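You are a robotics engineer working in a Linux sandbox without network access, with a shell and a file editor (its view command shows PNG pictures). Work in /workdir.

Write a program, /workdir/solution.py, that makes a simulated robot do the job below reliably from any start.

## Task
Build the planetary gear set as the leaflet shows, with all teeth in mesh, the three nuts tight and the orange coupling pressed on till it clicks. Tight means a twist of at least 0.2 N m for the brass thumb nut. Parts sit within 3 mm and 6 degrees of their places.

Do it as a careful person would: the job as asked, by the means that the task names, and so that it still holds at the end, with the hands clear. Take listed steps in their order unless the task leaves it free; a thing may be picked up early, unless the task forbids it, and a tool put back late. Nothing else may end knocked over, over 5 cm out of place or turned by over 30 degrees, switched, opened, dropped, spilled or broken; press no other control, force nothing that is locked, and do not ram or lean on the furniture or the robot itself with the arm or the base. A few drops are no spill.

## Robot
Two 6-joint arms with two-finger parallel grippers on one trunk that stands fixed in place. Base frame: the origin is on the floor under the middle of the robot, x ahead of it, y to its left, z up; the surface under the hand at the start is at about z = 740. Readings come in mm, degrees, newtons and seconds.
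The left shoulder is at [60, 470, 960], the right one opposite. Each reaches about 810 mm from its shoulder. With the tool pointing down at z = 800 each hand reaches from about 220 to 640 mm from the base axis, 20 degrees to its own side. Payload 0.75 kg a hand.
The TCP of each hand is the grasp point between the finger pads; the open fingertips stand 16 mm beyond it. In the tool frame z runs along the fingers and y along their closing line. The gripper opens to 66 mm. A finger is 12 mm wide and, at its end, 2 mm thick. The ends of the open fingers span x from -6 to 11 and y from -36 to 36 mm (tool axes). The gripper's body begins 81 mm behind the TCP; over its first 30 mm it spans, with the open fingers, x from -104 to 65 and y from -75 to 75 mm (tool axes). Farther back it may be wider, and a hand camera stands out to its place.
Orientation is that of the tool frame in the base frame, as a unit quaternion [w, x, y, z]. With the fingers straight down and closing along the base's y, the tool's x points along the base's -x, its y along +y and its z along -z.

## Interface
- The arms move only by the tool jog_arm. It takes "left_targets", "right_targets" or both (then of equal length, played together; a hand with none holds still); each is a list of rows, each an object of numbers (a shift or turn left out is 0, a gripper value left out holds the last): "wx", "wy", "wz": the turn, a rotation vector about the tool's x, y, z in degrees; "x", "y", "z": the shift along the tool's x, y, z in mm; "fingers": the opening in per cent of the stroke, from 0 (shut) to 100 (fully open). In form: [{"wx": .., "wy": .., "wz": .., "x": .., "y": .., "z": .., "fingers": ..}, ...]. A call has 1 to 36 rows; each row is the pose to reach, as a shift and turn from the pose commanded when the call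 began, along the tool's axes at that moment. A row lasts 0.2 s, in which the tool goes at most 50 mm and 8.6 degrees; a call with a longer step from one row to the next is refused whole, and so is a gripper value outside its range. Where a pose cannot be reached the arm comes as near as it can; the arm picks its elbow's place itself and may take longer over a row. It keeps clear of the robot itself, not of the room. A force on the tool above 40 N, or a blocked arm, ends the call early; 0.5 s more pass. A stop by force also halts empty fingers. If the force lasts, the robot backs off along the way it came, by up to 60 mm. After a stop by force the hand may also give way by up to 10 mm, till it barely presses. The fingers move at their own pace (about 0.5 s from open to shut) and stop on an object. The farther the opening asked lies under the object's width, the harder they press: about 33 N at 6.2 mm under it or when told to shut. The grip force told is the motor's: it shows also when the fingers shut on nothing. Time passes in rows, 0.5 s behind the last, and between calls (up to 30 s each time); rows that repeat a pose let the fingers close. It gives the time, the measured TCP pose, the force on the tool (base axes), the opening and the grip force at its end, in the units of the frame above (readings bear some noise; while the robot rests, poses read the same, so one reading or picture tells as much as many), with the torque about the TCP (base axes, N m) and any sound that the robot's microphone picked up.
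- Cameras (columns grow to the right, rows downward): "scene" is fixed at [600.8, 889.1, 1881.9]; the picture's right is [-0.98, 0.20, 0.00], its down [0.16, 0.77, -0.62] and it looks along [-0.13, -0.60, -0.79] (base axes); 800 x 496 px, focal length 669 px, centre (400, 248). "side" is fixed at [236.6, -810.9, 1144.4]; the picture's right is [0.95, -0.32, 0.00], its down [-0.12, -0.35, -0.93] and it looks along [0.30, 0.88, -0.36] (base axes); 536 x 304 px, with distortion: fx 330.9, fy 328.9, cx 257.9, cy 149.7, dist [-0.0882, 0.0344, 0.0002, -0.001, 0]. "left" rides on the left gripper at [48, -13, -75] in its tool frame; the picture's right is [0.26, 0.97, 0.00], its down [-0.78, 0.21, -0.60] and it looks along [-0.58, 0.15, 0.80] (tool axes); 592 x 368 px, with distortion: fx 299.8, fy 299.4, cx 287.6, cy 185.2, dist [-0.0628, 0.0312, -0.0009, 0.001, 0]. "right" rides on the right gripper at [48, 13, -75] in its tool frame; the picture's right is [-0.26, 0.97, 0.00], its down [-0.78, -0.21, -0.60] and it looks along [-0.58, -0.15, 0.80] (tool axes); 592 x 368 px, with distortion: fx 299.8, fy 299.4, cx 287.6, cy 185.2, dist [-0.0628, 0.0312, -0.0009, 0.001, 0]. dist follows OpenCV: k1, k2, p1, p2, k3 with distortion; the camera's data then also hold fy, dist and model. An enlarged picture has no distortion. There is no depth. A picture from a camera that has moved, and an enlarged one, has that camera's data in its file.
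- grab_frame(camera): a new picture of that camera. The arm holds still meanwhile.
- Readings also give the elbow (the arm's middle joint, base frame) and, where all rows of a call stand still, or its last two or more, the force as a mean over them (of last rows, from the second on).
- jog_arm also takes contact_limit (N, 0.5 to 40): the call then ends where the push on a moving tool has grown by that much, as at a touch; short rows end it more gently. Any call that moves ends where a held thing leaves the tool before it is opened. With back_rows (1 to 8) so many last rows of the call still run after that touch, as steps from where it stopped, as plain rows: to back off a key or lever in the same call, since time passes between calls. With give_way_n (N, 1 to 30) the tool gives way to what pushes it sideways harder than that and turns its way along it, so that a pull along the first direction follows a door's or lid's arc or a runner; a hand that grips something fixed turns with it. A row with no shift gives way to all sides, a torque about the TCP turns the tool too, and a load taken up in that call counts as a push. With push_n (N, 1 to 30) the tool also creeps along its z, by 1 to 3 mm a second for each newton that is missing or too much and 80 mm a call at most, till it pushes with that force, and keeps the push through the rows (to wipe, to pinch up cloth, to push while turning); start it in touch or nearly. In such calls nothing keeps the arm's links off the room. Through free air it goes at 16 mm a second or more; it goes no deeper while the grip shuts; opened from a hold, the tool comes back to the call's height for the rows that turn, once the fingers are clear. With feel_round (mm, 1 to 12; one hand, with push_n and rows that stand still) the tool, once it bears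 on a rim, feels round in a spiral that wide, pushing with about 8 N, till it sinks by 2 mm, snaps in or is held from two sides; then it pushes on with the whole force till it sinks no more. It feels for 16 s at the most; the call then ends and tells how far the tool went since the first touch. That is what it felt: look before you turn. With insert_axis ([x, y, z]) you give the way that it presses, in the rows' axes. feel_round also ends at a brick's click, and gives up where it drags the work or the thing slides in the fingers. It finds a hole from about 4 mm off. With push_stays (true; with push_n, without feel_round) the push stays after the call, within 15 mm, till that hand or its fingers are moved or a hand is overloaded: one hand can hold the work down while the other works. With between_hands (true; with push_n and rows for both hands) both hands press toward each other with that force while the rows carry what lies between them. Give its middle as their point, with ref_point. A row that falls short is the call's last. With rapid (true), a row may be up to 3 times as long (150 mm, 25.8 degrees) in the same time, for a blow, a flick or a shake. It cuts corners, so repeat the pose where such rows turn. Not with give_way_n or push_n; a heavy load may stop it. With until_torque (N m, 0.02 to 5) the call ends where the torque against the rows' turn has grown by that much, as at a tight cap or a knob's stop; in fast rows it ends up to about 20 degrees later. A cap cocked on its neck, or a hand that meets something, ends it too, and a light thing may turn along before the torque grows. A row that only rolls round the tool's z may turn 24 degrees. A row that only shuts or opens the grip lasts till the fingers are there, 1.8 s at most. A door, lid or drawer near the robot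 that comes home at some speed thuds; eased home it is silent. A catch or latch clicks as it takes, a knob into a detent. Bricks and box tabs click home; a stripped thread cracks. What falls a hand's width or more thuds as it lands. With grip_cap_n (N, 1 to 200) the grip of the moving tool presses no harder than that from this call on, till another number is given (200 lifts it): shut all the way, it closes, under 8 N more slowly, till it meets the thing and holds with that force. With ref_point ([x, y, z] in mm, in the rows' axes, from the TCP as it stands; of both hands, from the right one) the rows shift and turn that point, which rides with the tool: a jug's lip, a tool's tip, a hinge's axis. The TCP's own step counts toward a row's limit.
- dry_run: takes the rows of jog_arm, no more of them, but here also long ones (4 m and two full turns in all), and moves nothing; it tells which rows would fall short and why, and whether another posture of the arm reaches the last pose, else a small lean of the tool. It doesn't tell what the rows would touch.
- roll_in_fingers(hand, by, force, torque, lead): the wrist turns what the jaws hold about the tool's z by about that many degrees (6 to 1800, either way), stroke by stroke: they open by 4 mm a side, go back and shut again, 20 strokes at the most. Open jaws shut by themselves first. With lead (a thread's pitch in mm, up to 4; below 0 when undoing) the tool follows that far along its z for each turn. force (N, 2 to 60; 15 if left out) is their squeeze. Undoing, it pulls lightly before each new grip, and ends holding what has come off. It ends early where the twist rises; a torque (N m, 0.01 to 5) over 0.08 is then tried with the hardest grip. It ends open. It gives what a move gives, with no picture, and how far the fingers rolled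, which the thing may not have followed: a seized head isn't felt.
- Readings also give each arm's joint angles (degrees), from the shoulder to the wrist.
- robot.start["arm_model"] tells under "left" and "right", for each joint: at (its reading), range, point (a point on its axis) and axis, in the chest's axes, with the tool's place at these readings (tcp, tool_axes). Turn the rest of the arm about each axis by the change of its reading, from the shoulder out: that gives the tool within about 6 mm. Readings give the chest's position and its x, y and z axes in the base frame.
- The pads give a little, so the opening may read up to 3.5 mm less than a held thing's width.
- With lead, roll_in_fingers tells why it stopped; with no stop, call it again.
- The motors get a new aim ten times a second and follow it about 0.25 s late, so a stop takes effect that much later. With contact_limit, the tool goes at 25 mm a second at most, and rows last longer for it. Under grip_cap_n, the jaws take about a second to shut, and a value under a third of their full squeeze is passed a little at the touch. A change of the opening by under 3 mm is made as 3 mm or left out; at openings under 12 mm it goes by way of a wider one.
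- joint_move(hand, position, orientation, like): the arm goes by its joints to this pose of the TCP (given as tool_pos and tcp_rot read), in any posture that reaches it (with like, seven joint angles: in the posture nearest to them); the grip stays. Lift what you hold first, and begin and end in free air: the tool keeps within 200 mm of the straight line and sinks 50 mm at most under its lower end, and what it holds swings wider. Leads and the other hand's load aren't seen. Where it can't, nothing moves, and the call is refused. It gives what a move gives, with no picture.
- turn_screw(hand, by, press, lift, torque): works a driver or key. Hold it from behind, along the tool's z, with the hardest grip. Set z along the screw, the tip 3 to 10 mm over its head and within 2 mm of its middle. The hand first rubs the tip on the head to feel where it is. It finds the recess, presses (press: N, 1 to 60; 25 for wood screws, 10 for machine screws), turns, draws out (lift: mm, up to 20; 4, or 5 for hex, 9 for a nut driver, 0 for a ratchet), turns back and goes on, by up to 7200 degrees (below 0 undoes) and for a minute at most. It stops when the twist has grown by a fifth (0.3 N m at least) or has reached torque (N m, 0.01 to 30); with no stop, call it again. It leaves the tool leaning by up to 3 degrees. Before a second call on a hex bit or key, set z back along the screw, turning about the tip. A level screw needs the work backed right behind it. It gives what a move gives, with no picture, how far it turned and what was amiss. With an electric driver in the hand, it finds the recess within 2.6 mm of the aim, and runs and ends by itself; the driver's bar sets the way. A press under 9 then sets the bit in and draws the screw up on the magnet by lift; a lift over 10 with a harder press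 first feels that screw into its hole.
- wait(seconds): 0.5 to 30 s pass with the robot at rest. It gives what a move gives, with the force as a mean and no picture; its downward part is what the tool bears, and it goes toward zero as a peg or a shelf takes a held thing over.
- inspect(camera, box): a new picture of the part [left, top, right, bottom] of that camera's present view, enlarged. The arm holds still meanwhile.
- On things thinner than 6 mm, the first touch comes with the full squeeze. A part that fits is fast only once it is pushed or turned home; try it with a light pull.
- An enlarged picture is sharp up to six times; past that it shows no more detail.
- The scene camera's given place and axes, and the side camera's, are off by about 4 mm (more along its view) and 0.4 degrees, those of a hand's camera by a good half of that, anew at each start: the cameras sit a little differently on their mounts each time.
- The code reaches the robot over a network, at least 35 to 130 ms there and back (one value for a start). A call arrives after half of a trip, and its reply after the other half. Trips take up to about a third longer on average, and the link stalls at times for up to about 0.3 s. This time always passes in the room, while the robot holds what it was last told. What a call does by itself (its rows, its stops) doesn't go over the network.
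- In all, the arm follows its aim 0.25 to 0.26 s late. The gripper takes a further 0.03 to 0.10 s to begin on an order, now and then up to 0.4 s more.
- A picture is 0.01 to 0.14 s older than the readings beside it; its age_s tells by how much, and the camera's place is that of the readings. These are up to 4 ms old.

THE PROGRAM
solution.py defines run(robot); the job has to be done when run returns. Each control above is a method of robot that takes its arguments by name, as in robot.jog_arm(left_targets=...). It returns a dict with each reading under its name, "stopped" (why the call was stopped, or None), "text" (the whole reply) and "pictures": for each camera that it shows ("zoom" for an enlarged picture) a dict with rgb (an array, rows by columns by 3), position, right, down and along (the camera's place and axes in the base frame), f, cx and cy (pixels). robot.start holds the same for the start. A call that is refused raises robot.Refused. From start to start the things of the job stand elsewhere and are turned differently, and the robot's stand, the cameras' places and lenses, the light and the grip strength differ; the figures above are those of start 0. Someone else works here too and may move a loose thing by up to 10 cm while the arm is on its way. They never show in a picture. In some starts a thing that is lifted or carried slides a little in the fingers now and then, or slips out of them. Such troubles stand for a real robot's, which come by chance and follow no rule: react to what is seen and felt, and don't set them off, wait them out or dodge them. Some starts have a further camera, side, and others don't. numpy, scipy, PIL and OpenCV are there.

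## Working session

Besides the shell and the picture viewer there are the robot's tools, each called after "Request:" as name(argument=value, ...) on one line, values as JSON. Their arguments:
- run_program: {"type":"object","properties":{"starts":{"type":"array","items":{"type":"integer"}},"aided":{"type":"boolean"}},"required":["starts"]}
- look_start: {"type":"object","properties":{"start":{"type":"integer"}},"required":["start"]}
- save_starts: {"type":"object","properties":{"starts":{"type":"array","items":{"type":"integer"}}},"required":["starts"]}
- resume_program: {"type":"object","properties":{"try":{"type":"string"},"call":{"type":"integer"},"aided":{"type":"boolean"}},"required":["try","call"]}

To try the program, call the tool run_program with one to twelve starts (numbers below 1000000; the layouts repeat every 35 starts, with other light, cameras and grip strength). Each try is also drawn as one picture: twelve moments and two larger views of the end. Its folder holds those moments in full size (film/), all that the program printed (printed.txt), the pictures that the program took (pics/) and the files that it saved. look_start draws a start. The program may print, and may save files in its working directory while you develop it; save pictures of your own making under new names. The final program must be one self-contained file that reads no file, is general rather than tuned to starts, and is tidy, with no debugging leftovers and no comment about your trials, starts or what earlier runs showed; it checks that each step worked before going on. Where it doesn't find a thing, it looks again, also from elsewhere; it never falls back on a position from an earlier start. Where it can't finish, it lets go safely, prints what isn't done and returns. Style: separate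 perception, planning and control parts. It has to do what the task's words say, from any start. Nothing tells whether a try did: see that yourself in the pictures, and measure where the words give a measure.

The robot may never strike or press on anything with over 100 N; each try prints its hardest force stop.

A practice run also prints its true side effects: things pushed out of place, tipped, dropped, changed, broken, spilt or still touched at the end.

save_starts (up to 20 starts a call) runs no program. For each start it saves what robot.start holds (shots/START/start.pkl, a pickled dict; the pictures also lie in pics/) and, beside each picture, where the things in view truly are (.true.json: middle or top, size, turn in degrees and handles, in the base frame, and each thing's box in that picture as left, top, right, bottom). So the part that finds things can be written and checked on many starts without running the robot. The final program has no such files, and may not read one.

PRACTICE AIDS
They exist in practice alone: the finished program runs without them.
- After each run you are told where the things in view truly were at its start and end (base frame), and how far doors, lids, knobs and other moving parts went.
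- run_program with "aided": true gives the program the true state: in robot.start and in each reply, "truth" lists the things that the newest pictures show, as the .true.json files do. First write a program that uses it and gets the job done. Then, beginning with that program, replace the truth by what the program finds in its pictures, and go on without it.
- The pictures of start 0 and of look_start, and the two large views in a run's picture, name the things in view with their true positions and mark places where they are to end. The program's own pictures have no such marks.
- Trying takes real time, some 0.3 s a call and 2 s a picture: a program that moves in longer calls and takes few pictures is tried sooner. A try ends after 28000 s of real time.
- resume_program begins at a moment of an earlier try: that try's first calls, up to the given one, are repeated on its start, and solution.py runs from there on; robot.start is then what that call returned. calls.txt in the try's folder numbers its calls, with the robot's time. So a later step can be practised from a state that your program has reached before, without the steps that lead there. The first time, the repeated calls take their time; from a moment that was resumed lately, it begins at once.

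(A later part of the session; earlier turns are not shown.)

```bash
cd /workdir; cat src/i_plan.py
```

```text
# ======================================================================== planning

Grasp = collections.namedtuple('Grasp', 'cost heading lean side')
Plan = collections.namedtuple('Plan', 'cost action arm thing grasp goal blockers ground', defaults=((), None))
LEANS = (0, 6, 12, 18, 24, 30, 36, 42, 46, 50, 54)
MOST_LOAD = 11.3                                    # N m; the shoulder lifts little more than this
TIGHTNESS = {7.0: 0.0, 4.0: 0.3, 2.0: 1.2, 0.7: 4.0, 0.0: math.inf}
WALLS = {HOUSING: 51.0, RING: 49.9}                 # what is too wide for the gripper is taken by its wall
EXTRA_MOVE = 3.0                                    # the cost of carrying a part once more


def cheapest(plans):
    return min((plan for plan in plans if plan and plan.cost < math.inf), key=lambda plan: plan.cost, default=None)


def reach_of(side, point):
    return np.linalg.norm((point - SHOULDERS[side])[..., :2], axis=-1)


def viewpoint(model, point, distance, lean=0.0, swing=0.0, roll=0.0, bank=0.0):
    """A pose of the tool, as near to the wish as the arm allows, from which its camera sees a point over the fingertips."""
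    heading = bearing_of(point - SHOULDERS[model.side])
    for farther, more, share in itertools.product((0, 40, 80, 140), range(0, 48 - int(lean), 4), (1.0, 0.7, 0.4)):
        rotation = about_z(heading + swing * share) @ about_x(bank * share) @ about_y(-lean - more) @ DOWN @ about_z(roll * share)
        eye = point - rotation @ unit([-0.36, 0, 0.93]) * (distance + farther)
        tool = pose(rotation, eye - rotation @ MOUNTS[model.side][:3, 3])
        if model.reaches(tool) and model.joints_for(tool)[2] > 26 and tool[2, 3] > TABLE + 115 and tool[0, 3] < 590:
            return tool
    return None


def survey_views(model, distance):
    """Poses from which an arm's camera looks down on its share of the table."""
    sign = np.sign(SHOULDERS[model.side][1])
    aims = [SHOULDERS[model.side] * [1, 1, 0] + polar(radius, sign * angle, TABLE)
            for radius in range(300, 800, 70) for angle in range(-70, 21, 10)]
    views = [viewpoint(model, aim, distance, -12, swing) for aim in aims if aim[0] > 250 for swing in (-35, 0, 35)]
    return [view for view in views if view is not None]


def grasp_pose(kind, placed, heading, lean, side=0):
    """The tool's pose that holds a part at this pose; side tells which side of a wide part's wall is held."""
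    rotation, slant = leaning(heading, lean), math.radians(lean)
    spot = polar(side * WALLS.get(kind, 0), heading + 90, kind.grip[1] + 3 * math.cos(slant) + 5 * math.sin(slant))
    pinch = Gripper.PINCH * [kind is not NUT, 1, 1]           # a nut is held on the wrist's axis
    tilt = aligning(UP, placed[:3, 2])
    return pose(tilt @ rotation, placed[:3, 3] + tilt @ (spot - rotation @ pinch))


def strain(model, tool, rise, weight):
    """How awkward it is for an arm to take a weight up and down by rise over this pose."""
    poses = tool, shifted(tool, UP * rise)
    if not all(model.reaches(each) for each in poses):
        return math.inf
    joints = np.array([model.joints_for(each) for each in poses])
    load = max(shoulder_load(model.side, each, weight) for each in joints)
    if load > MOST_LOAD:
        return math.inf
    return ((max(0.0, load - MOST_LOAD + 0.9) / 0.5) ** 2 + (max(0.0, 40 - joints[:, 2].min()) / 11) ** 2
            + (joints[0, 5] / 70) ** 2 + max(0.0, 30 - joints[:, 4].min()) / 10)


def grasp_cost(model, kind, placed, grasp, rise, spare, obstacles, weight):
    tool = grasp_pose(kind, placed, *grasp[1:])
    cost = strain(model, tool, rise, weight)
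    if cost < math.inf:
        cost += TIGHTNESS[Gripper(min(kind.grip[0] + spare, STROKE)).clearance(tool, obstacles)]
    return cost


def obstacles_round(bench, thing, placed, turning=False):
    """What the gripper must miss when it holds a thing at this pose, with the ears of a thing held by its wall."""
    points = np.vstack([bench.obstacles(thing), bench.table.clutter])
    points = points[np.linalg.norm(points[:, :2] - placed[:2, 3], axis=1) < 200]
    if thing.kind in WALLS and not turning:
        crown = thing.kind.shape.crown
        points = np.vstack([points, apply(placed, crown[np.linalg.norm(crown[:, :2], axis=1) > 57])])
    return points


def grasps(model, thing, lean, obstacles, weight):
    """The ways to take a thing with this lean, best first."""
    ahead, wide = bearing_of(thing.position - SHOULDERS[model.side]), thing.kind in WALLS
    ways = [Grasp(0.0, ahead + angle, lean, side) for angle in np.arange(-105, 106, 7.5 if wide else 15)
            for side in ((1, -1) if wide else (0,))]

    def cost(way):
        failed = sum(side == model.side and abs(wrap(heading - way.heading)) < 12 for side, heading in thing.failures)
        return lean / 8 + 0.7 * failed + grasp_cost(model, thing.kind, thing.pose, way, 20, 12, obstacles, weight)

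    return sorted(way for way in (way._replace(cost=cost(way)) for way in ways) if way.cost < math.inf)


def plan_move(arms, bench, thing, goals, mounting, leans=LEANS):
    """The best way for one of the arms to take a thing and set it at one of the goals; None if there is none."""
    kind, best = thing.kind, Plan(math.inf, 'mount' if mounting else 'carry', None, thing, None, None)
    rise = kind.catches[0] + 5 if mounting else 25
    here = obstacles_round(bench, thing, thing.pose)
    there = [obstacles_round(bench, thing, goal, not mounting) for goal in goals]
    for lean, arm in itertools.product(leans, arms):
        if lean / 8 >= best.cost or max(reach_of(arm.side, thing.position), min(reach_of(arm.side, goal[:3, 3]) for goal in goals)) > 810:
            continue
        takes = grasps(arm.model, thing, lean, here, kind.weight)
        for goal, obstacles in zip(goals, there) if takes else ():
            ahead = bearing_of(goal[:3, 3] - SHOULDERS[arm.side])
            if kind.period and mounting:
                options = [(take, ahead + wrap(take.heading + yaw_of(goal) - yaw_of(thing.pose) - ahead, kind.period) + extra)
                           for take in takes for extra in (0, -kind.period, kind.period)]
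            else:
                options = [(takes[0], ahead + angle) for angle in range(-105, 106, 15)]
            for take, heading in options:
                if take.cost < best.cost and abs(heading - ahead) < 110:
                    cost = take.cost + grasp_cost(arm.model, kind, goal, take._replace(heading=heading), rise, 6, obstacles, kind.weight)
                    if cost < best.cost:
                        placed = upright(goal[:3, 3], yaw_of(thing.pose) + heading - take.heading)
                        best = best._replace(cost=cost, arm=arm, grasp=take, goal=placed)
    return cheapest([best])


def plan_mounting(arms, bench, thing):
    """The best way to take a part straight to its place."""
    return plan_move(arms, bench, thing, bench.slots(thing.kind), True, (0,) if thing.kind is NUT else LEANS)


def price_of(blockers):
    return sum(EXTRA_MOVE * max(1.0, blocker.kind.weight / 2) for blocker in blockers)


def with_blockers(plan, movable, *later):
    """The plan with those of the movable parts that are in its way or in that of the later plans."""
    moves, kind = [plan, *later], plan.thing.kind
    tools = [grasp_pose(kind, move.thing.pose, *move.grasp[1:]) for move in moves]
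    tools += [move.goal @ inverse(move.thing.pose) @ tool for move, tool in zip(moves, tools)]
    gripper, landing = Gripper(min(kind.grip[0] + 12, STROKE)), apply(plan.goal, kind.shape.crown)
    blockers = [other for other in movable if min(gripper.clearance(tool, other.crown) for tool in tools) < 2
                or plan.action == 'carry' and gaps_to(landing, other.crown).min() < 10]
    swept = np.vstack([apply(tool, Gripper.UNDERSIDE * share) for tool in tools for share in np.linspace(0.2, 1, 5)])
    ground = np.vstack([landing, swept[swept[:, 2] < TABLE + 25 + max([other.kind.height for other in blockers], default=0)]])
    return plan._replace(cost=plan.cost + price_of(blockers), blockers=blockers, ground=ground)


def free_spots(bench, thing, costs_of, count, keep_off=()):
    """A few places on the table, well apart, with room for this thing and the fingers; the cheapest first."""
    radius = 0.8 * thing.kind.radius if thing.kind.period else thing.kind.radius
    spots = TableMap.CELLS[::2, ::2][bench.table.room[::2, ::2] > 0.6 * radius + 24]
    middles = [other.position for other in bench.things if other is not thing]
    taken = np.vstack([bench.obstacles(thing), bench.table.clutter, middles, *keep_off])
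    gaps = cKDTree(taken[:, :2]).query(spots[:, :2])[0] - thing.kind.radius
    cramped = (np.maximum(0, 45 - gaps) / 18) ** 2 + (np.maximum(0, 285 - spots[:, 0]) / 22) ** 2
    costs = np.where((gaps > 10) & (spots[:, 0] > 245), costs_of(spots) + cramped, math.inf)
    chosen = []
    while len(chosen) < count and len(spots) and costs.min() < math.inf:
        chosen.append(spots[costs.argmin()])
        costs[np.linalg.norm(spots - chosen[-1], axis=1) < 30] = math.inf
    return chosen


def stretch(side, kind, points):
    """A rough cost of handling a kind of part at these points."""
    reach = reach_of(side, points)
    return (np.maximum(0, reach - 570 + 18 * kind.weight) / 35) ** 2 + (np.maximum(0, 300 - reach) / 35) ** 2


def plan_relay(arms, builder, bench, thing, movable=()):
    """The best way to bring a part to a spot from which the builder mounts it well; the movable parts may have to make way."""
    others = [other for other in bench.things if other is not thing and other not in movable]
    cleared, plans = bench.imagine(others + [thing]), []
    for arm in [arm for arm in arms if reach_of(arm.side, thing.position) < 810]:
        def costs_of(spots):
            least = min(reach_of(arm.side, thing.position) - 120, 640)
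            crowding = sum(price_of([other]) * (np.linalg.norm(spots - other.position, axis=1) < other.kind.radius + thing.kind.radius + 15)
                           for other in movable)
            return (stretch(builder.side, thing.kind, spots) + stretch(arm.side, thing.kind, spots) + crowding
                    + (np.maximum(0, least - reach_of(arm.side, spots)) / 60) ** 2)

        for spot in free_spots(cleared, thing, costs_of, 4):
            first = plan_move([arm], cleared, thing, [upright(spot)], False)
            moved = first and Thing(thing.kind, first.goal)
            if second := first and plan_mounting([builder], bench.imagine(others + [moved]), moved):
                plans.append(with_blockers(first._replace(cost=first.cost + second.cost + EXTRA_MOVE), movable, second))
    return cheapest(plans)


def handover_spots(builder, bench):
    """The places at which both arms can lift the ring gear, if it is on the other arm's side."""
    spots = TableMap.CELLS[::2, ::2][bench.table.room[::2, ::2] > 55]
    needed = any(ring.position[1] * SHOULDERS[builder.side][1] < 0 for ring in bench.loose(RING))
    return spots[needed & (np.maximum(reach_of('left', spots), reach_of('right', spots)) < 575)]


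def handover_cost(gaps):
    """The cost of leaving only these gaps round the places at which the ring gear can be handed over."""
    return (np.maximum(0, RING.radius + 24 - gaps.max(-1)) / 5) ** 2 if gaps.size else 0.0


def plan_clearing(arms, builder, bench, thing, ground):
    """The best way to carry a part off some ground."""
    plans, handovers = [], handover_spots(builder, bench)
    for arm in [arm for arm in arms if reach_of(arm.side, thing.position) < 810]:
        def costs_of(spots):
            gaps = np.linalg.norm(spots[:, None] - handovers, axis=2) - thing.kind.radius
            crowding = handover_cost(np.minimum(gaps, gaps_to(bench.housing.crown, handovers))) * (thing.kind is not RING)
            return (stretch(arm.side, thing.kind, spots) + np.minimum(stretch(builder.side, thing.kind, spots), EXTRA_MOVE)
                    + np.minimum(crowding, 2 * EXTRA_MOVE) + np.linalg.norm(spots - thing.position, axis=1) / 400)

        for spot in free_spots(bench, thing, costs_of, 3, [ground, [thing.position]]):
            if plan := plan_move([arm], bench, thing, [upright(spot)], False):
                plans.append(plan._replace(cost=plan.cost + costs_of(spot[None])[0]))
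    return cheapest(plans)


def resting_place(model, bench, thing, hold):
    """A free place on the table for the part in an arm's fingers."""
    def costs_of(spots):
        return stretch(model.side, thing.kind, spots) + np.linalg.norm(spots - thing.position, axis=1) / 200

    def cost(placed):
        tool = placed @ inverse(hold)
        gap = Gripper(thing.kind.grip[0] + 10).clearance(tool, obstacles_round(bench, thing, placed, turning=True))
        return strain(model, tool, 25, thing.kind.weight) + TIGHTNESS[gap] + costs_of(placed[None, :3, 3])[0]

    places = [upright(spot, yaw) for spot in free_spots(bench, thing, costs_of, 8) for yaw in range(0, 360, 15)]
    return min(places, key=cost, default=None)


def housing_cost(side, placed):
    """How badly the housing stands for the arm that is to build in it."""
    farthest = reach_of(side, apply(placed, [[*stud, 0] for stud in STUDS])).max()
    return math.inf if farthest > 582 else (max(0.0, farthest - 545) / 14) ** 2


def plan_drag(arm, bench, thing, cost_at, extra_cost):
    """The best way to draw a thing over the table toward an arm, with the parts that must make way first."""
    inward = bearing_of(SHOULDERS[arm.side] - thing.position)
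    rim = thing.crown[ConvexHull(thing.crown[:, :2]).vertices]
    others = [(other, other.crown, gaps_to(rim, other.crown).min()) for other in bench.things if other is not thing
              and (not other.mounted or other is bench.housing) and other.gap_to(thing.position) < 420]
    around = obstacles_round(bench, thing, thing.pose)
    takes = [take for lean in LEANS for take in grasps(arm.model, thing, lean, around, 0.0)]
    plans = []
    for angle in range(-36, 37, 6) if takes else ():
        skews = [abs(wrap(take.heading + 90 * take.side - inward - angle)) * abs(take.side) for take in takes]
        cost, skew, take = min((take.cost + (skew / extra_cost) ** 2, skew, take) for take, skew in zip(takes, skews))
        for distance in range(20, 250, 10):
            shift = polar(distance, inward + angle)
            goal = shifted(thing.pose, shift)
            overhang = max(0.0, 45 - bench.table.room_at(apply(goal, 0.7 * thing.kind.bounds)).min()) / 15
            total = cost + cost_at(goal) + distance / 60 + (angle / 25) ** 2 + overhang ** 2
            if total == math.inf or overhang >= 3 or total > min((plan.cost for plan in plans), default=math.inf):
                continue
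            margin, blockers = 9 + skew * thing.kind.radius / 400, []
            for other, crown, gap in others:
                passing, final = gaps_to(np.vstack([rim, rim + shift]), crown).min(), gaps_to(rim + shift, crown).min()
                if passing < min(margin, gap - 0.5) or other.kind in LEAFLET and final < min(margin + 8, gap):
                    blockers.append(other)
            if all(other.kind in LEAFLET for other in blockers):
                widened = apply(thing.pose, thing.kind.shape.crown[::2] * (1 + margin / 55))
                ground = np.vstack([widened + shift * share for share in np.linspace(0, 1, 5)])
                plans.append(Plan(total + price_of(blockers), 'drag', arm, thing, take, goal, blockers, ground))
    return cheapest(plans)


def ways_to_take(arms, bench, thing):
    """Poses of the tool that could take a part if the housing and the other parts were out of the way."""
    fixed = bench.imagine([other for other in bench.things if other.kind is PARTS_BLOCK])
    obstacles = obstacles_round(fixed, thing, thing.pose)
    return [grasp_pose(thing.kind, thing.pose, *way[1:]) for lean in LEANS for arm in arms
            for way in grasps(arm.model, thing, lean, obstacles, thing.kind.weight)]


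def plan_housing(arms, builder, bench):
    """What it takes to make an arm the builder: a drag of the housing, which may be none, and its cost."""
    def cost_at(placed):
        cost = housing_cost(builder.side, placed)
        if cost < math.inf:
            built = apply(placed, outline)
            shut_in = sum(all(gripper.clearance(tool, built) < 4 for tool in tools) for gripper, tools in far if tools)
            cost += 15 * shut_in + handover_cost(gaps_to(apply(placed, HOUSING.shape.hulls[-1]), handovers))
        return cost

    housing, handovers = bench.housing, handover_spots(builder, bench)
    outline = np.vstack([kind.shape.crown[::3] + UP * kind.seat for kind in (HOUSING, COVER, SUN)])
    far = [(Gripper(thing.kind.grip[0] + 12), ways_to_take(arms, bench, thing)) for thing in bench.loose() if thing.kind is not RING
           and min(reach_of(arm.side, thing.position) for arm in arms) > 590 and thing.gap_to(housing.position) < 260]
    stay = Plan(cost_at(housing.pose), None, builder, housing, None, housing.pose)
    return cheapest([stay, plan_drag(builder, bench, housing, lambda goal: 2 + cost_at(goal), 22)])


def choose_builder(arms, bench):
    def cost(arm):
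        plan = plan_housing(arms, arm, bench)
        fetching = sum(min(stretch(arm.side, thing.kind, thing.position), EXTRA_MOVE) for thing in bench.loose())
        return fetching + (plan.cost if plan else 100 + reach_of(arm.side, bench.housing.position))

    return min(arms, key=cost)


def plan_slide(arms, builder, bench, thing):
    """The best way to draw a part that is too far to be lifted well toward one of the arms."""
    def cost_at(arm, goal):
        return stretch(arm.side, thing.kind, goal[:3, 3]) + 15 * (arm is not builder)

    if min(stretch(arm.side, thing.kind, thing.position) for arm in arms) < 5:
        return None
    return cheapest(plan_drag(arm, bench, thing, functools.partial(cost_at, arm), 60) for arm in arms)


def plan_part(arms, builder, bench, things):
    """The next step toward mounting one of these like parts; each way round is weighed only if the simpler ones are awkward."""
    plan = cheapest(plan_mounting(arms, bench, thing) for thing in things)
    things = [plan.thing] if plan else things
    if not plan and things[0].kind is RING and (slide := plan_slide(arms, builder, bench, things[0])):
        return slide
    if not plan or plan.cost > EXTRA_MOVE + 2:
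        plan = cheapest([plan] + [plan_relay(arms, builder, bench, thing) for thing in things])
    for thing in things if not plan or plan.cost > 3 * EXTRA_MOVE else ():
        movable = [other for other in bench.loose() if other is not thing]
        straight = plan_mounting(arms, bench.imagine([other for other in bench.things if other not in movable]), thing)
        plan = cheapest([plan, straight and with_blockers(straight, movable), plan_relay(arms, builder, bench, thing, movable)])
    return plan or cheapest(plan_slide(arms, builder, bench, thing) for thing in things)


def within_reach(model, tool, weight=0.0):
    """The pose itself, or one as much nearer to the shoulder or farther from the trunk as the arm needs."""
    inward = unit((SHOULDERS[model.side] - tool[:3, 3]) * [1, 1, 0])
    for _ in range(60):
        joints = model.joints_for(tool)
        if joints[2] > 22 and shoulder_load(model.side, joints, weight) < MOST_LOAD + 0.2:
            break
        tool = shifted(tool, 3 * inward)
    return shifted(tool, [max(0.0, -trunk_gap(chain(model.side, joints)[0])), 0, 0])


def hover_pose(model, tool, rise, obstacles):
    """A pose at least rise over the tool's, at which the fingers can open all the way."""
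    for extra in range(0, 120, 10):
        hover = within_reach(model, shifted(tool, UP * (rise + extra)))
        if Gripper(STROKE).clearance(hover, obstacles) >= 7:
            break
    return hover


def least_height(tool, load, obstacles):
    """How high the tool must be for the points of load, given in its frame, to pass over the obstacles."""
    points = apply(tool, load)
    under = np.linalg.norm(points[:, None, :2] - obstacles[:, :2], axis=2) < 48
    tops = np.where(under, obstacles[:, 2], TABLE).max(1, initial=TABLE + 10)
    return tool[2, 3] + np.max(tops + 18 - points[:, 2])


def route(model, start, goal, bench, held, hold):
    """A path from start to goal, over the things on the table and in front of what stands behind them."""
    load, weight = Gripper.UNDERSIDE, held.kind.weight if held else 0.0
    if held:
        load = np.vstack([load, apply(hold, held.kind.bounds)])
    leave, arrive, clutter = start, goal, bench.table.clutter
    if len(clutter):
        width = 60 + (2 * held.kind.radius if held else 0)
        gaps, nearest = cKDTree(clutter[:, :2]).query(np.linspace(start[:2, 3], goal[:2, 3], 25))
        if gaps.min() < min(width + 30, gaps[0] - 5, gaps[-1] - 5):
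            front = clutter[nearest, 0].min() - width
            leave, arrive = (shifted(end, [min(0.0, front - end[0, 3]), 0, 0]) for end in (start, goal))
    first, last = model.joints_for(leave), model.joints_for(arrive)
    count = math.ceil(max(np.max(np.abs(last - first) / [4, 4, 5, 5, 5, 6]), np.linalg.norm(arrive[:3, 3] - leave[:3, 3]) / 28)) + 1
    across = [pose(model.tool(first + (last - first) * share)[:3, :3], leave[:3, 3] + (arrive - leave)[:3, 3] * share)
              for share in 0.5 - 0.5 * np.cos(np.pi * np.arange(1, count + 1) / count)]
    level = between(start, leave) + across + between(arrive, goal)
    obstacles = bench.obstacles(held)[::3]
    floor = max(least_height(within_reach(model, tool, weight), load, obstacles) for tool in [start] + level)
    up, *level = (within_reach(model, shifted(tool, UP * max(0.0, floor - tool[2, 3])), weight) for tool in [start] + level)
    near = between(goal, level[-1], 5.0)[0]
    return between(start, up, 22) + level + between(level[-1], near, 18) + between(near, goal, 2.0)
```

```bash
cd /workdir; cat src/d_parts.py src/g_find.py
```

```text
STUDS = [polar(66, angle)[:2] for angle in (60, 180, 300)]
PIN_HOLES = [polar(30, angle)[:2] for angle in (0, 120, 240)]


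def eared_disc(low, high, bore=0.0, hole=3.35):
    """The outline that housing, ring gear and cover share: a round wall with an ear for each stud."""
    shape = Shape().solid(56, low, high, bore=bore)
    for stud in STUDS:
        angle = bearing_of(stud)
        shape.arc(56, high, start=angle + 12, end=angle + 108, count=20)
        shape.arc(9.9, high, stud, angle - 90, angle + 90, count=8).arc(hole, high, stud, count=8)
        shape.solid(10, low, high, stud, bore=hole).solid(6.5, low, high, stud * 56 / 66)
    return shape


def housing_shape():
    shape = eared_disc(0, 53.9, bore=46, hole=3).post(56, 14, 51, count=4)
    shape.arc(46, 53.9, count=60).arcs((46, 30.1), (21.4, 34.7), (25.7, 35.8), count=24).solid(25.7, 30, 35.8, bore=21.6)
    shape.slab(-88, 80, -80, 80, 12)
    for stud in STUDS:
        shape.post(3, 57, 97, stud, count=8).arc(1.95, 101, stud, count=6).solid(3, 54, 101, stud)
    return shape


def spider(shape, hub, end, low, high):
    """Adds the three arms of the carrier or its top."""
    for hole in PIN_HOLES:
        along = pose(about_z(bearing_of(hole)))
        for side in (-end, end):
            shape.line(apply(along, [hub, side, high]), apply(along, [27, side, high]), count=5)
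        shape.solid(end, low, high, hole * 0.5).solid(end - 2, low, high, hole * 0.6)
    return shape


def carrier_shape():
    shape = Shape().arcs((4, 44.1), (6, 41), (10, 24.7), count=18).post(6, 26, 40, count=4)
    shape.solid(6, 25, 41).solid(4, 41, 44.1).solid(10, 0, 24.7).solid(16, 10, 15.2)
    for hole in PIN_HOLES:
        shape.arc(5.15, 22.1, hole, count=12).arc(6.2, 23.1, hole, count=12).arc(10.05, 22.7, hole, count=20)
        shape.post(10, 11, 21, hole, count=3).solid(10, 10, 22.7, hole, bore=6.2)
    return spider(shape, 15, 9.5, 10, 15.2)


def carrier_top_shape():
    shape = Shape().arcs((9.5, 9.2), (15.05, 8.9), (9.5, 0.5), count=28).solid(15, 0, 8.9, bore=9.5)
    for hole in PIN_HOLES:
        angle = bearing_of(hole)
        shape.arc(5.45, 3.7, hole, count=16).arc(9.5, 3.7, hole, angle - 90, angle + 90, count=12)
        shape.solid(9.5, 0, 3.7, hole, bore=5.45)
        along = pose(about_z(angle))
        for side in (-9.5, 9.5):
            shape.line(apply(along, [14, side, 3.7]), apply(along, [30, side, 3.7]), count=5)
        shape.solid(7.5, 0, 3.7, hole * 0.57)
    return shape


def bearing_shape(bore, radius, height, seal):
    shape = Shape().arcs((bore + 0.75, height), (seal[0], height), (seal[1], height), (radius - 1.05, height))
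    shape.arcs((radius, height - 1), (radius, 0.9), (bore, 0.9), count=24).post(radius, 2, height - 2, count=3)
    return shape.solid(radius, 0.9, height - 1, bore=bore)


def pin_shape():
    return Shape().arcs((3.55, 33), (5, 30.8), (5, 1.5), count=24).post(5, 3, 29, count=10).solid(5, 1.5, 30.8).solid(3.55, 0, 33)


def bush_shape():
    shape = Shape().arcs((5.35, 17.1), (7.2, 16.6), (11, 1.6)).post(7.2, 3, 15, count=5)
    return shape.solid(7.2, 0, 16.6, bore=5.3).solid(11, 0, 1.6, bore=7)


def planet_shape():
    shape = Shape().arcs((8.25, 15.2), (12.4, 15.2), count=40).arc(7.45, 1.7, count=16)
    return shape.solid(12.4, 0, 15.2, bore=7.6).solid(17, 0, 12, bore=13)


def ring_shape():
    return eared_disc(0, 18, bore=47.4).arc(47.4, 18, count=60).solid(48, 0, 15, bore=43.6)


def sun_shape():
    shape = Shape().arcs((3.1, 70.9), (4.7, 68.6), (6.4, 59.8), (7.4, 58.4), (8.5, 20.8), count=20).arc(12.4, 15.1, count=40)
    shape.post(7.4, 23, 57, count=8).solid(3.1, 68, 70.9).solid(4.7, 58, 68.6).solid(7.4, 20, 58.4).solid(8.5, 15, 20.8)
    return shape.solid(12.4, 0, 15.1).solid(17, 0, 12, bore=13)


def cover_shape():
    shape = eared_disc(0, 19.3).arcs((8.95, 27.2), (17.7, 31.2), (22.9, 31.6)).arc(23, 19.4, count=20)
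    return shape.solid(23, 19, 31.6, bore=17.8).solid(18, 19, 27.2, bore=9)


def nut_shape():
    shape = Shape().arcs((3.35, 15), (12, 15), count=36).post(12.9, 2, 13, count=4)
    return shape.solid(12.9, 1, 14, bore=3.3).solid(12, 0, 15, bore=3.3)


def coupling_shape():
    shape = Shape().arcs((16.75, 29), (18.75, 27), (18.75, 17), count=40).post(18.75, 18, 26, count=3)
    return shape.solid(16.75, 27, 29).solid(18.75, 17, 27).solid(11, 0, 17)


def parts_block_shape():
    shape = Shape().slab(-107.5, 107.5, -26, 26, 16).arc(10.4, 16, (50.3, 0), count=16)
    for x in (-87.5, -53.5, -19.5):
        shape.arc(5.4, 16, (x, 0), count=10)
    return shape


class Kind:
    """A kind of thing.

    grip: the width that the fingers hold and the height of their tips on the part;
    seat: the height of its foot in the housing;
    catches: the heights over its seat at which it may catch on its way down;
    period: the turn after which its outline is the same (0 for round parts);
    teeth: their number, on a gear that must be turned to mesh; weight: in newtons;
    hue: the logarithms of red and of blue over green on its top, counted from the table's.
    """

    def __init__(self, name, shape, grip=None, seat=0.0, catches=(), period=0, teeth=0, count=1, weight=0.8, hue=(-0.13, 0.25)):
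        self.name, self.shape, self.grip, self.seat, self.catches = name, shape, grip, seat, catches
        self.period, self.teeth, self.count, self.weight, self.hue = period, teeth, count, weight, hue
        self.pitch = 360 / teeth if teeth else period
        self.radius, self.height = float(np.linalg.norm(shape.crown[:, :2], axis=1).max()), float(shape.crown[:, 2].max())
        self.bounds = np.array([polar(self.radius, angle, z) for angle in range(0, 360, 45) for z in (0, self.height)])


HOUSING = Kind('gear housing', housing_shape(), (10, 42), period=360, weight=0)
PARTS_BLOCK = Kind('parts block', parts_block_shape(), period=360, hue=(-0.5, 0.5))
LARGE_BEARING = Kind('large bearing', bearing_shape(10, 21, 12, (13.3, 17.8)), (42, 6.5), 30, (5.8,))
CARRIER = Kind('planet carrier', carrier_shape(), (12, 29), 31, (11,), period=120, weight=1.9)
PIN = Kind('planet pin', pin_shape(), (10, 20), 46.5, (7.6,), count=3)
BUSH = Kind('bronze bush', bush_shape(), (14.4, 7), 54.2, (25,), count=3, hue=(0.17, -0.35))
PLANET = Kind('planet gear', planet_shape(), (33, 4), 56, (23, 15.4), teeth=15, count=3)
RING = Kind('ring gear', ring_shape(), (12, 5), 54, (47, 17.5), period=120, weight=5.8)
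SUN = Kind('sun gear shaft', sun_shape(), (14.8, 34), 55.4, (18.8, 15), teeth=15, weight=1.8)
CARRIER_TOP = Kind('carrier top', carrier_top_shape(), (30, 4.2), 71.4, (55, 7.7), period=120)
COVER = Kind('housing cover', cover_shape(), (46, 22), 71.5, (40, 29), period=120, weight=3.4, hue=(-0.38, 0.12))
SMALL_BEARING = Kind('small bearing', bearing_shape(7.5, 17.5, 11, (10.55, 14.65)), (35, 5.3), 99.2, (28, 17), hue=(0.55, 0.03))
NUT = Kind('thumb nut', nut_shape(), (25.5, 4), 90.9, (12.5,), count=3, hue=(0.06, -0.55))
COUPLING = Kind('orange coupling', coupling_shape(), (37.5, 17), 114.4, (12.2,), hue=(0.22, -0.12))
LEAFLET = [LARGE_BEARING, CARRIER, PIN, BUSH, PLANET, RING, SUN, CARRIER_TOP, COVER, SMALL_BEARING, NUT, COUPLING]
RIDGES = (11.0, 13.4, 14.4, 15.4), 15.15            # radii on a gear's hub and along its teeth's flat ridges; their height
THREAD_PITCH = 1.0
NUT_TORQUE = 0.3                                    # N m as read, of which the wrist's own friction takes up to 0.08


class Thing:
    """One part, where it was last seen."""

    def __init__(self, kind, placed):
        self.kind, self.pose, self.mounted = kind, placed, False
        self.failures = []                          # the arms and headings with which a step failed on it

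    def gap_to(self, point):
        """How far, seen from above, a point lies from this thing."""
        return float(np.linalg.norm(self.crown[:, :2] - point[:2], axis=1).min())

    @property
    def position(self):
        return self.pose[:3, 3]

    @property
    def crown(self):
        return apply(self.pose, self.kind.shape.crown)

    @property
    def bounds(self):
        return apply(self.pose, self.kind.bounds)


def disc(radius):
    return cv2.getStructuringElement(cv2.MORPH_ELLIPSE, (2 * int(radius) + 1,) * 2)


def depth_in(mask):
    return cv2.distanceTransform(mask.astype(np.uint8), cv2.DIST_L2, 3)


def in_work_area(points):
    reach = np.min([np.linalg.norm((points - shoulder)[..., :2], axis=-1) for shoulder in SHOULDERS.values()], axis=0)
    return (points[..., 0] > 190) & (reach < 790) & (np.abs(points[..., 1]) < 680)


def patches_in(picture, mask):
    """The connected patches of a mask, with their places and sizes on the table; largest first."""
    count, labels, stats, _ = cv2.connectedComponentsWithStats(mask.astype(np.uint8))
    found = []
    for label, (left, top, width, height, area) in enumerate(stats[1:count], 1):
        spot = picture.on_level((left + width / 2, top + height / 2), TABLE + 10)
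        scale = picture.scale(spot)
        if area >= 12 and in_work_area(spot):
            found.append(Patch(area / scale ** 2, spot, math.hypot(width, height) / scale / 2, labels == label, True))
    return sorted(found, key=lambda patch: -patch.area)


def strange_patches(picture, known):
    """The patches on the table, of a part's size, that none of the known things accounts for."""
    blocks = [thing for thing in known if thing.kind is PARTS_BLOCK]
    on_block = np.zeros(picture.odd.shape, np.uint8)
    for block in blocks:
        cv2.fillConvexPoly(on_block, picture.hull_of(block.crown), 1)
    on_block = (on_block > 0) & (depth_in(picture.hue[..., 0] > -0.33) > 1.5)
    explained = picture.covered(blocks, 5.0) & ~on_block | picture.covered([thing for thing in known if thing not in blocks], 5.0)
    mask = (picture.odd & ~explained & (picture.view_depth > 0)).astype(np.uint8)
    mask = cv2.morphologyEx(cv2.morphologyEx(mask, cv2.MORPH_CLOSE, disc(2)), cv2.MORPH_OPEN, disc(1)) > 0
    width = 36 * picture.scale(picture.on_level(picture.size * [0.5, 0.3], TABLE))
    bulk = mask & (depth_in(depth_in(mask) < width) < 1.5 * width)
    found = []
    for patch in patches_in(picture, bulk) + patches_in(picture, mask & ~bulk):
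        rim = cv2.dilate(patch.mask.astype(np.uint8), disc(4)) > patch.mask
        whole = picture.view_depth[rim].min() > 0
        free = (~picture.odd | explained)[rim].mean()
        least = 1200 if not whole else 110 if explained[rim].mean() > 0.15 else 35
        if patch.area > least and patch.radius < 160 and free > 0.45:
            found.append(patch._replace(radius=patch.radius + (0 if whole else 40), whole=whole))
    return sorted(found, key=lambda patch: -patch.area)


def green_patches(picture):
    green = (picture.hue[..., 0] < -0.28) & (picture.hue[..., 1] < 0.36) & ~picture.fingers
    return [patch for patch in patches_in(picture, cv2.morphologyEx(green.astype(np.uint8), cv2.MORPH_OPEN, disc(1)))
            if patch.area > 2500]


def fit_housing(picture, guess, reach, turns=range(0, 360, 5)):
    """The housing in a picture whose camera's place may be off by centimetres and degrees."""
    def settle(start):
        return picture.refine(HOUSING.shape, start, looseness((20, 20, 20, 5, 5, 10)), reaches=(7, 5, 4, 3, 2, 1.5, 1, 0.5, 0.3))

    starts = picture.slide(HOUSING.shape, [guess @ pose(about_z(angle)) for angle in turns], reach, keep=5, grain=2.5)
    fit = max(map(settle, starts or [guess]), key=merit_of)
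    return max((settle(fit.pose @ pose(about_z(angle))) for angle in ((0, 120, 240) if len(turns) > 20 else (0,))), key=merit_of)


def likely_kinds(patch, missing):
    """The kinds of thing that a patch may be, by its size; one that runs out of the picture must be large and still sought."""
    kinds = LEAFLET + [PARTS_BLOCK] if patch.whole else [kind for kind in missing if kind.radius > 35]
    return [kind for kind in kinds if 0.2 * kind.radius ** 2 < patch.area < 14 * kind.radius * (kind.radius + kind.height)]


def identify(bench, wide, close, patch, kinds):
    """The largest kind of thing whose shape and hue fit a patch of the wide picture in the closer picture."""
    best, found = 0.0, None
    for kind in kinds:
        spot = close.on_level(close.pixels(patch.spot), TABLE + kind.height / 2)
        reach = max(0.6 * patch.radius, 0.8 * kind.radius - 0.5 * patch.radius) + 6
        fit = bench.fit_standing(close, kind, upright([*spot[:2], TABLE]), min(reach, 90), range(0, kind.period or 1, 4))
        thing = Thing(kind, fit.pose)
        hue = np.median(close.sample(close.hue, apply(fit.pose, kind.shape.faces)), axis=0)
        score = fit.score - max(0.0, np.linalg.norm(hue - kind.hue) - 0.2)
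        if score < 0.47 or fit.count < 0.5 * len(kind.shape.points) or score ** 3 * fit.count * kind.radius < best:
            continue
        body, near = wide.covered([thing], 0.0), wide.covered([thing], 4.0)
        round_it = wide.covered([thing], 12.0) & ~near & ~wide.covered(bench.things, 3.0) & (wide.view_depth > 0)
        if near[patch.mask].mean() > 0.3 and wide.odd[body].mean() > 0.45 and wide.odd[round_it].sum() <= 0.6 * round_it.sum():
            best, found = score ** 3 * fit.count * kind.radius, thing
    return found


class TableMap:
    """Where the table is bare, where it has been searched, and what stands behind the parts."""

    CELL = 5.0
    CELLS = np.stack(np.meshgrid(np.arange(150, 880, CELL), np.arange(-720, 740, CELL), TABLE, indexing='ij'), -1)[:, :, 0]
    SIZE = CELLS.shape[:2]
    WORK_AREA = in_work_area(CELLS) & (CELLS[..., 0] > 215) & (CELLS[..., 0] < 780) & (np.abs(CELLS[..., 1] - 30) < 620)

    def __init__(self):
        self.votes, self.room, self.clutter = np.zeros(self.SIZE, int), np.zeros(self.SIZE), np.zeros((0, 3))
        self.seen = np.zeros(self.SIZE, bool)
        self.search_anew()

    def search_anew(self):
        self.looks, self.searched = np.zeros(self.SIZE, int), np.zeros(self.SIZE, bool)
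        self.dismissed = []                         # the patches that turned out to be no part

    def was_dismissed(self, patch):
        return sum(np.linalg.norm(patch.spot - old.spot) < 8 + 0.3 * old.radius and patch.area < 2 * old.area
                   and old.area < 2 * patch.area for old in self.dismissed) > 1

    def would_search(self, picture, camera):
        """The cells that a picture like this one shows well from another place of the camera."""
        distance = np.linalg.norm(self.CELLS - camera[:3, 3], axis=2)
        return ((picture.sample(picture.view_depth, self.CELLS, camera) * distance / picture.f > 28)
                & (distance < 1.6 * (camera[2, 3] - TABLE)))

    def note(self, picture, known):
        shown = self.would_search(picture, picture.camera)
        unhidden = picture.sample((picture.view_depth > 0) & ~picture.covered(known, 4.0), self.CELLS)
        self.looks += shown
        self.searched |= shown & unhidden
        self.seen |= self.searched
        self.votes += unhidden * np.where(picture.sample(depth_in(~picture.odd) > 2, self.CELLS), 3, -2)

    def conclude(self, known):
        """Works out the room that each cell has on the table, and takes what stands behind it for tall."""
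        top = self.votes > 0
        for thing in known:
            top |= np.linalg.norm(self.CELLS[..., :2] - thing.position[:2], axis=2) < min(thing.kind.radius, 70) + 12
            top[self.index(thing.crown)] = True
        top = cv2.morphologyEx(cv2.morphologyEx(top.astype(np.uint8), cv2.MORPH_CLOSE, disc(2)), cv2.MORPH_OPEN, disc(3))
        labels = cv2.connectedComponents(top)[1]
        top = labels == labels[self.index(known[0].position)]
        top |= cv2.morphologyEx((~top).astype(np.uint8), cv2.MORPH_OPEN, disc(5)) == 0
        self.room = depth_in(np.pad(top[1:-1, 1:-1], 1)) * self.CELL
        self.room *= gaps_to(np.vstack([thing.bounds for thing in known]), self.CELLS) < 170
        depth = depth_in(~top) * self.CELL
        behind = (np.cumsum(top, axis=0) > 30) & (depth > 0) & (depth < 130) & (self.seen | (self.CELLS[..., 0] > 620))
        _, labels, stats, _ = cv2.connectedComponentsWithStats(behind.astype(np.uint8))
        leaflet = np.abs(stats[labels, cv2.CC_STAT_WIDTH] * self.CELL - 450) < 110      # it leans back on its stand
        points = self.CELLS + UP * np.minimum(np.where(leaflet, 20 + 1.8 * depth, 135 + depth), 270)[..., None]
        self.clutter = points[::2, ::2][behind[::2, ::2]]

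    def keep_off(self, point):
        self.room = np.minimum(self.room, np.linalg.norm(self.CELLS[..., :2] - point[:2], axis=2))

    def index(self, points):
        cells = np.round((points[..., :2] - self.CELLS[0, 0, :2]) / self.CELL).astype(int)
        return tuple(np.clip(cells, 0, np.array(self.SIZE) - 1).T)

    def room_at(self, points):
        return self.room[self.index(points)]
```

```bash
cd /workdir; cat src/a_geometry.py src/b_kinematics.py src/f_calib.py; cat dev/mk.sh; cat dev/harness.py 2>/dev/null | head -150; ls dev
```

```text
"""Builds the planetary gear set with two soft arms and their hand cameras.

Parts of the file: geometry, the parts' shapes, perception, planning, control, and the job itself.
Lengths are in mm and angles in degrees unless a name says otherwise. A pose is a 4 x 4 matrix.
"""
import collections
import copy
import functools
import itertools
import math
import re

import cv2
import numpy as np
from scipy.spatial import ConvexHull, cKDTree
from scipy.spatial.transform import Rotation

cv2.setNumThreads(1)

# ======================================================================== geometry

UP = np.array([0.0, 0.0, 1.0])


def turn(vector):
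    """Rotation matrix of a rotation vector given in degrees."""
    return cv2.Rodrigues(np.radians(np.asarray(vector, float)))[0]


def turn_vector(matrix):
    """Rotation vector, in degrees, of a rotation matrix."""
    return Rotation.from_matrix(matrix).as_rotvec(degrees=True)


def about_x(angle):
    return turn([angle, 0, 0])


def about_y(angle):
    return turn([0, angle, 0])


def about_z(angle):
    return turn([0, 0, angle])


def pose(rotation=None, position=(0, 0, 0)):
    matrix = np.eye(4)
    if rotation is not None:
        matrix[:3, :3] = rotation
    matrix[:3, 3] = position
    return matrix


def inverse(matrix):
    return pose(matrix[:3, :3].T, -matrix[:3, :3].T @ matrix[:3, 3])


def apply(matrix, points):
    return np.asarray(points, float) @ matrix[:3, :3].T + matrix[:3, 3]


def shifted(matrix, by):
    return pose(matrix[:3, :3], matrix[:3, 3] + by)


def twist_pose(twist):
    """Pose of a shift and a rotation vector, given as six numbers."""
    return pose(turn(twist[3:]), twist[:3])


def pose_twist(matrix):
    return np.r_[matrix[:3, 3], turn_vector(matrix[:3, :3])]


def unit(vector):
    vector = np.asarray(vector, float)
    return vector / max(np.linalg.norm(vector), 1e-9)


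def polar(radius, angle, z=0.0):
    return np.array([radius * math.cos(math.radians(angle)), radius * math.sin(math.radians(angle)), z])


def bearing_of(vector):
    return math.degrees(math.atan2(vector[1], vector[0]))


def yaw_of(matrix):
    return bearing_of(matrix[:3, 0])


def wrap(angle, period=360.0):
    return (angle + period / 2) % period - period / 2


def angle_between(a, b):
    return math.degrees(math.acos(np.clip(unit(a) @ unit(b), -1, 1)))


def aligning(a, b):
    """The smallest rotation that takes direction a to direction b."""
    return turn(unit(np.cross(a, b)) * angle_between(a, b))


def upright(position, yaw=0.0):
    return pose(about_z(yaw), position)


def ball(centre, radius):
    """Six points that span a ball."""
    return centre + radius * np.vstack([np.eye(3), -np.eye(3)])


def gaps_to(outline, points):
    """How far each of the points lies outside the convex hull of an outline, seen from above."""
    planes = ConvexHull(outline[:, :2]).equations
    return (points[..., :2] @ planes[:, :2].T + planes[:, 2]).max(-1)


def between(start, end, step=30.0, swing=6.0):
    """Poses from start to end, at most step and swing apart."""
    shift, rotation = end[:3, 3] - start[:3, 3], turn_vector(end[:3, :3] @ start[:3, :3].T)
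    count = max(1, math.ceil(np.linalg.norm(shift) / step), math.ceil(np.linalg.norm(rotation) / swing))
    return [pose(turn(rotation * k) @ start[:3, :3], start[:3, 3] + shift * k) for k in np.arange(1, count + 1) / count]


# ======================================================================== the arms' geometry

TABLE = 740.0
DOWN = np.diag([-1.0, 1.0, -1.0])                  # the tool with its fingers straight down
POINTING = np.array([[0, 0, 1.0], [0, 1, 0], [-1, 0, 0]])
SHOULDERS = {'left': np.array([60.0, 470.0, 960.0]), 'right': np.array([60.0, -470.0, 960.0])}
UPPER_ARM, FOREARM, HAND = np.array([59.55, 0.0, 300.0]), 300.0, 199.73
JOINT_LOW, JOINT_HIGH = np.array([-150, -90, 19, -120, 9, -165]), np.array([150, 69, 150, 120, 122, 165])
MOUNTS = {'left': twist_pose([47.79, -12.69, -74.18, -31.146, -23.974, 72.444]),      # the cameras, in the tool's frame
          'right': twist_pose([47.63, 12.66, -75.35, -25.665, -33.362, 100.802])}
STROKE, TIP = 66.0, 16.0                           # the gripper's opening; the fingertips beyond the TCP


def chain(side, joints):
    """The tool's pose at these joint angles, and a point on each joint's axis with its direction."""
    shoulder, waist = SHOULDERS[side], about_z(joints[0])
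    upper = waist @ about_y(joints[1])
    elbow = shoulder + upper @ UPPER_ARM
    fore = upper @ about_y(joints[2] - 90) @ about_x(joints[3])
    wrist = elbow + fore[:, 0] * FOREARM
    hand = fore @ about_y(joints[4]) @ about_x(joints[5])
    points = np.array([shoulder, shoulder, elbow, elbow, wrist, wrist])
    axes = np.array([UP, waist[:, 1], waist[:, 1], fore[:, 0], fore[:, 1], hand[:, 0]])
    return pose(hand @ POINTING, wrist + hand[:, 0] * HAND), points, axes


def solve_joints(side, tool):
    """Joint angles for a pose of the tool; beyond the arm's reach, those of the stretched arm."""
    x, y, z = tool[:3, 3] - tool[:3, 2] * HAND - SHOULDERS[side]
    upper, bend = math.hypot(*UPPER_ARM), math.atan2(UPPER_ARM[0], UPPER_ARM[2])
    span = min(max(math.hypot(x, y, z), 20.0), upper + FOREARM - 1e-6)
    lift = math.acos((upper ** 2 + span ** 2 - FOREARM ** 2) / (2 * upper * span)) + math.atan2(z, math.hypot(x, y))
    inner = math.acos((upper ** 2 + FOREARM ** 2 - span ** 2) / (2 * upper * FOREARM))
    arm = np.degrees([math.atan2(y, x), math.pi / 2 - bend - lift, math.pi - inner + bend])
    m = (about_z(arm[0]) @ about_y(arm[1] + arm[2] - 90)).T @ tool[:3, :3] @ POINTING.T
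    wrist = [math.atan2(m[1, 0], -m[2, 0]), math.acos(min(max(m[0, 0], -1), 1)), math.atan2(m[0, 1], m[0, 2])]
    return np.r_[arm, np.degrees(wrist)]


def within_limits(joints):
    return bool(np.all(joints > JOINT_LOW) and np.all(joints < JOINT_HIGH))


def shoulder_load(side, joints, weight=0.0):
    """The torque, in N m, with which the arm and a weight in its hand bear on the shoulder."""
    tool, points, _ = chain(side, joints)
    return np.array([points[2], points[4], tool[:3, 3]] - points[0]) @ polar(1, joints[0]) @ [9.2, 12.5, weight] / 1000


def trunk_gap(tool):
    """How far the gripper stays in front of the space that the robot keeps free round its own body."""
    points = apply(tool, Gripper.UNDERSIDE[:10])
    return float(np.min(points[:, 0] - np.interp(points[:, 2], (820, 980), (188, 110))))


def leaning(heading, lean=0.0):
    """The tool with its camera's side away from heading and its fingers leaning toward heading."""
    return about_z(heading) @ about_y(-lean) @ DOWN


def twists_at(frame, points, axes):
    """Twists, in this frame, of turning by one degree about each of the axes."""
    shifts = np.radians(np.cross(axes, frame[:3, 3] - points))
    return np.hstack([shifts @ frame[:3, :3], axes @ frame[:3, :3]]).T


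def twists_from(frame, other):
    """The matrix that takes a small twist in the other frame to the same motion in this frame."""
    shifts = np.vstack([frame[:3, :3].T @ other[:3, :3], np.zeros((3, 3))])
    return np.hstack([shifts, twists_at(frame, other[:3, 3], other[:3, :3].T)])


class ArmModel:
    """Where an arm's tool and camera truly are: errors of its base, its joints' zeros and its camera's mount."""

    SPREAD = np.array([5, 5, 2, 0.4, 0.4, 0.4, 1, 1, 1.5, 3, 3, 3, 2, 2, 2, 0.25, 0.25, 0.25])

    def __init__(self, side):
        self.side = side
        self.adopt(np.zeros(18))

    def adopt(self, errors):
        shoulder = pose(position=SHOULDERS[self.side])
        self.errors, self.zeros = errors, errors[6:12]
        self.base = shoulder @ twist_pose(errors[:6]) @ inverse(shoulder)
        self.mount = MOUNTS[self.side] @ twist_pose(errors[12:])

    def tool(self, joints):
        return self.base @ chain(self.side, joints + self.zeros)[0]

    def joints_for(self, tool):
        return solve_joints(self.side, inverse(self.base) @ tool) - self.zeros

    def reaches(self, tool):
        joints = self.joints_for(tool)
        return within_limits(joints) and within_limits(joints + self.zeros) and trunk_gap(chain(self.side, joints)[0]) > 0

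    def sensitivity(self, joints, frame):
        """How each error moves the camera, as twists in the given frame."""
        tool, points, axes = chain(self.side, joints + self.zeros)
        return np.hstack([twists_from(frame, pose(position=SHOULDERS[self.side])),
                          twists_at(frame, apply(self.base, points), axes @ self.base[:3, :3].T),
                          twists_from(frame, self.base @ tool @ self.mount)])


class Calibration:
    """Works out both arms' errors and the housing's places from the pictures in which the housing was measured."""

    READING_NOISE = np.diag(np.square([0.25, 0.25, 0.25, 0.05, 0.05, 0.05]))

    def __init__(self, models):
        self.models, self.places, self.sightings = models, [], []

    @property
    def housing(self):
        return self.places[-1]

    def housing_moved(self, roughly):
        self.places.append(upright([roughly[0, 3], roughly[1, 3], TABLE], yaw_of(roughly)))

    def add(self, model, joints, seen, information):
        noise = 4 * np.linalg.inv(information + 1e-4 * np.eye(6)) + self.READING_NOISE
        self.sightings.append((self.models.index(model), len(self.places) - 1, joints, seen, np.linalg.inv(noise)))
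        self.solve()

    def solve(self):
        size = 36 + 3 * len(self.places)
        stiffness = np.r_[np.tile(ArmModel.SPREAD, 2), np.full(size - 36, 100.0)] ** -2
        for trust in (1e6, 100.0, 25.0, 25.0):
            errors = np.concatenate([model.errors for model in self.models] + [np.zeros(size - 36)])
            normal, pull = np.diag(stiffness), -stiffness * errors
            for arm, place, joints, seen, weight in self.sightings:
                model, housing = self.models[arm], self.places[place]
                misfit = pose_twist(inverse(housing) @ model.tool(joints) @ model.mount @ seen)
                slope = np.zeros((6, size))
                slope[:, 18 * arm:18 * arm + 18] = model.sensitivity(joints, housing)
                slope[:, 36 + 3 * place:39 + 3 * place] = -np.eye(6)[:, [0, 1, 5]]
                weighted = slope.T @ weight / (1 + misfit @ weight @ misfit / trust)
                normal += weighted @ slope
                pull -= weighted @ misfit
            self.covariance = np.linalg.inv(normal)
            step = self.covariance @ pull
            for arm, model in enumerate(self.models):
                model.adopt(model.errors + step[18 * arm:18 * arm + 18])
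            self.places = [place @ upright([x, y, 0], yaw) for place, (x, y, yaw) in zip(self.places, step[36:].reshape(-1, 3))]
#!/bin/bash
# mk.sh STOP RESUME ; env LIMIT (real s), MOST (mishaps)
cd /workdir; echo "STOP, RESUME, LIMIT, MOST = ${1:-None}, ${2:-None}, ${LIMIT:-1500}, ${MOST:-4}" > dev/h_opt.py; dev/build.sh h_state.py h_opt.py h_main.py $3
b.py
base0.py
build.sh
cal.py
core.py
ed.py
fc.py
fitcore.py
fs.py
fs2.py
fs3.py
h_collect.py
h_common.py
h_main.py
h_opt.py
h_phys.py
h_state.py
hous.py
hous_fit.pkl
hous_fit2.pkl
keep.py
keep2.py
keep3.py
kin0.py
lg
lib.py
lib_old.py
lint.py
meas.pkl
meas.py
mk.sh
montage.py
off.py
p1.py
p_keep.py
ph.py
ph2.py
ph3.py
ph4.py
ph5.py
ph6.py
plan_view.py
plansim.py
plot.py
pp.py
r1.py
r10.py
r2.py
r3.py
r4.py
r5.py
r6.py
r6a.py
r7.py
r8.py
r8a.py
r9.py
replay.py
s1.py
seg
sheet.py
show.py
stats.py
stitch.py
t.py
t1.py
t2.py
t3.py
t4.py
t5.py
t6.py
t7.py
tile.py
tools.py
```

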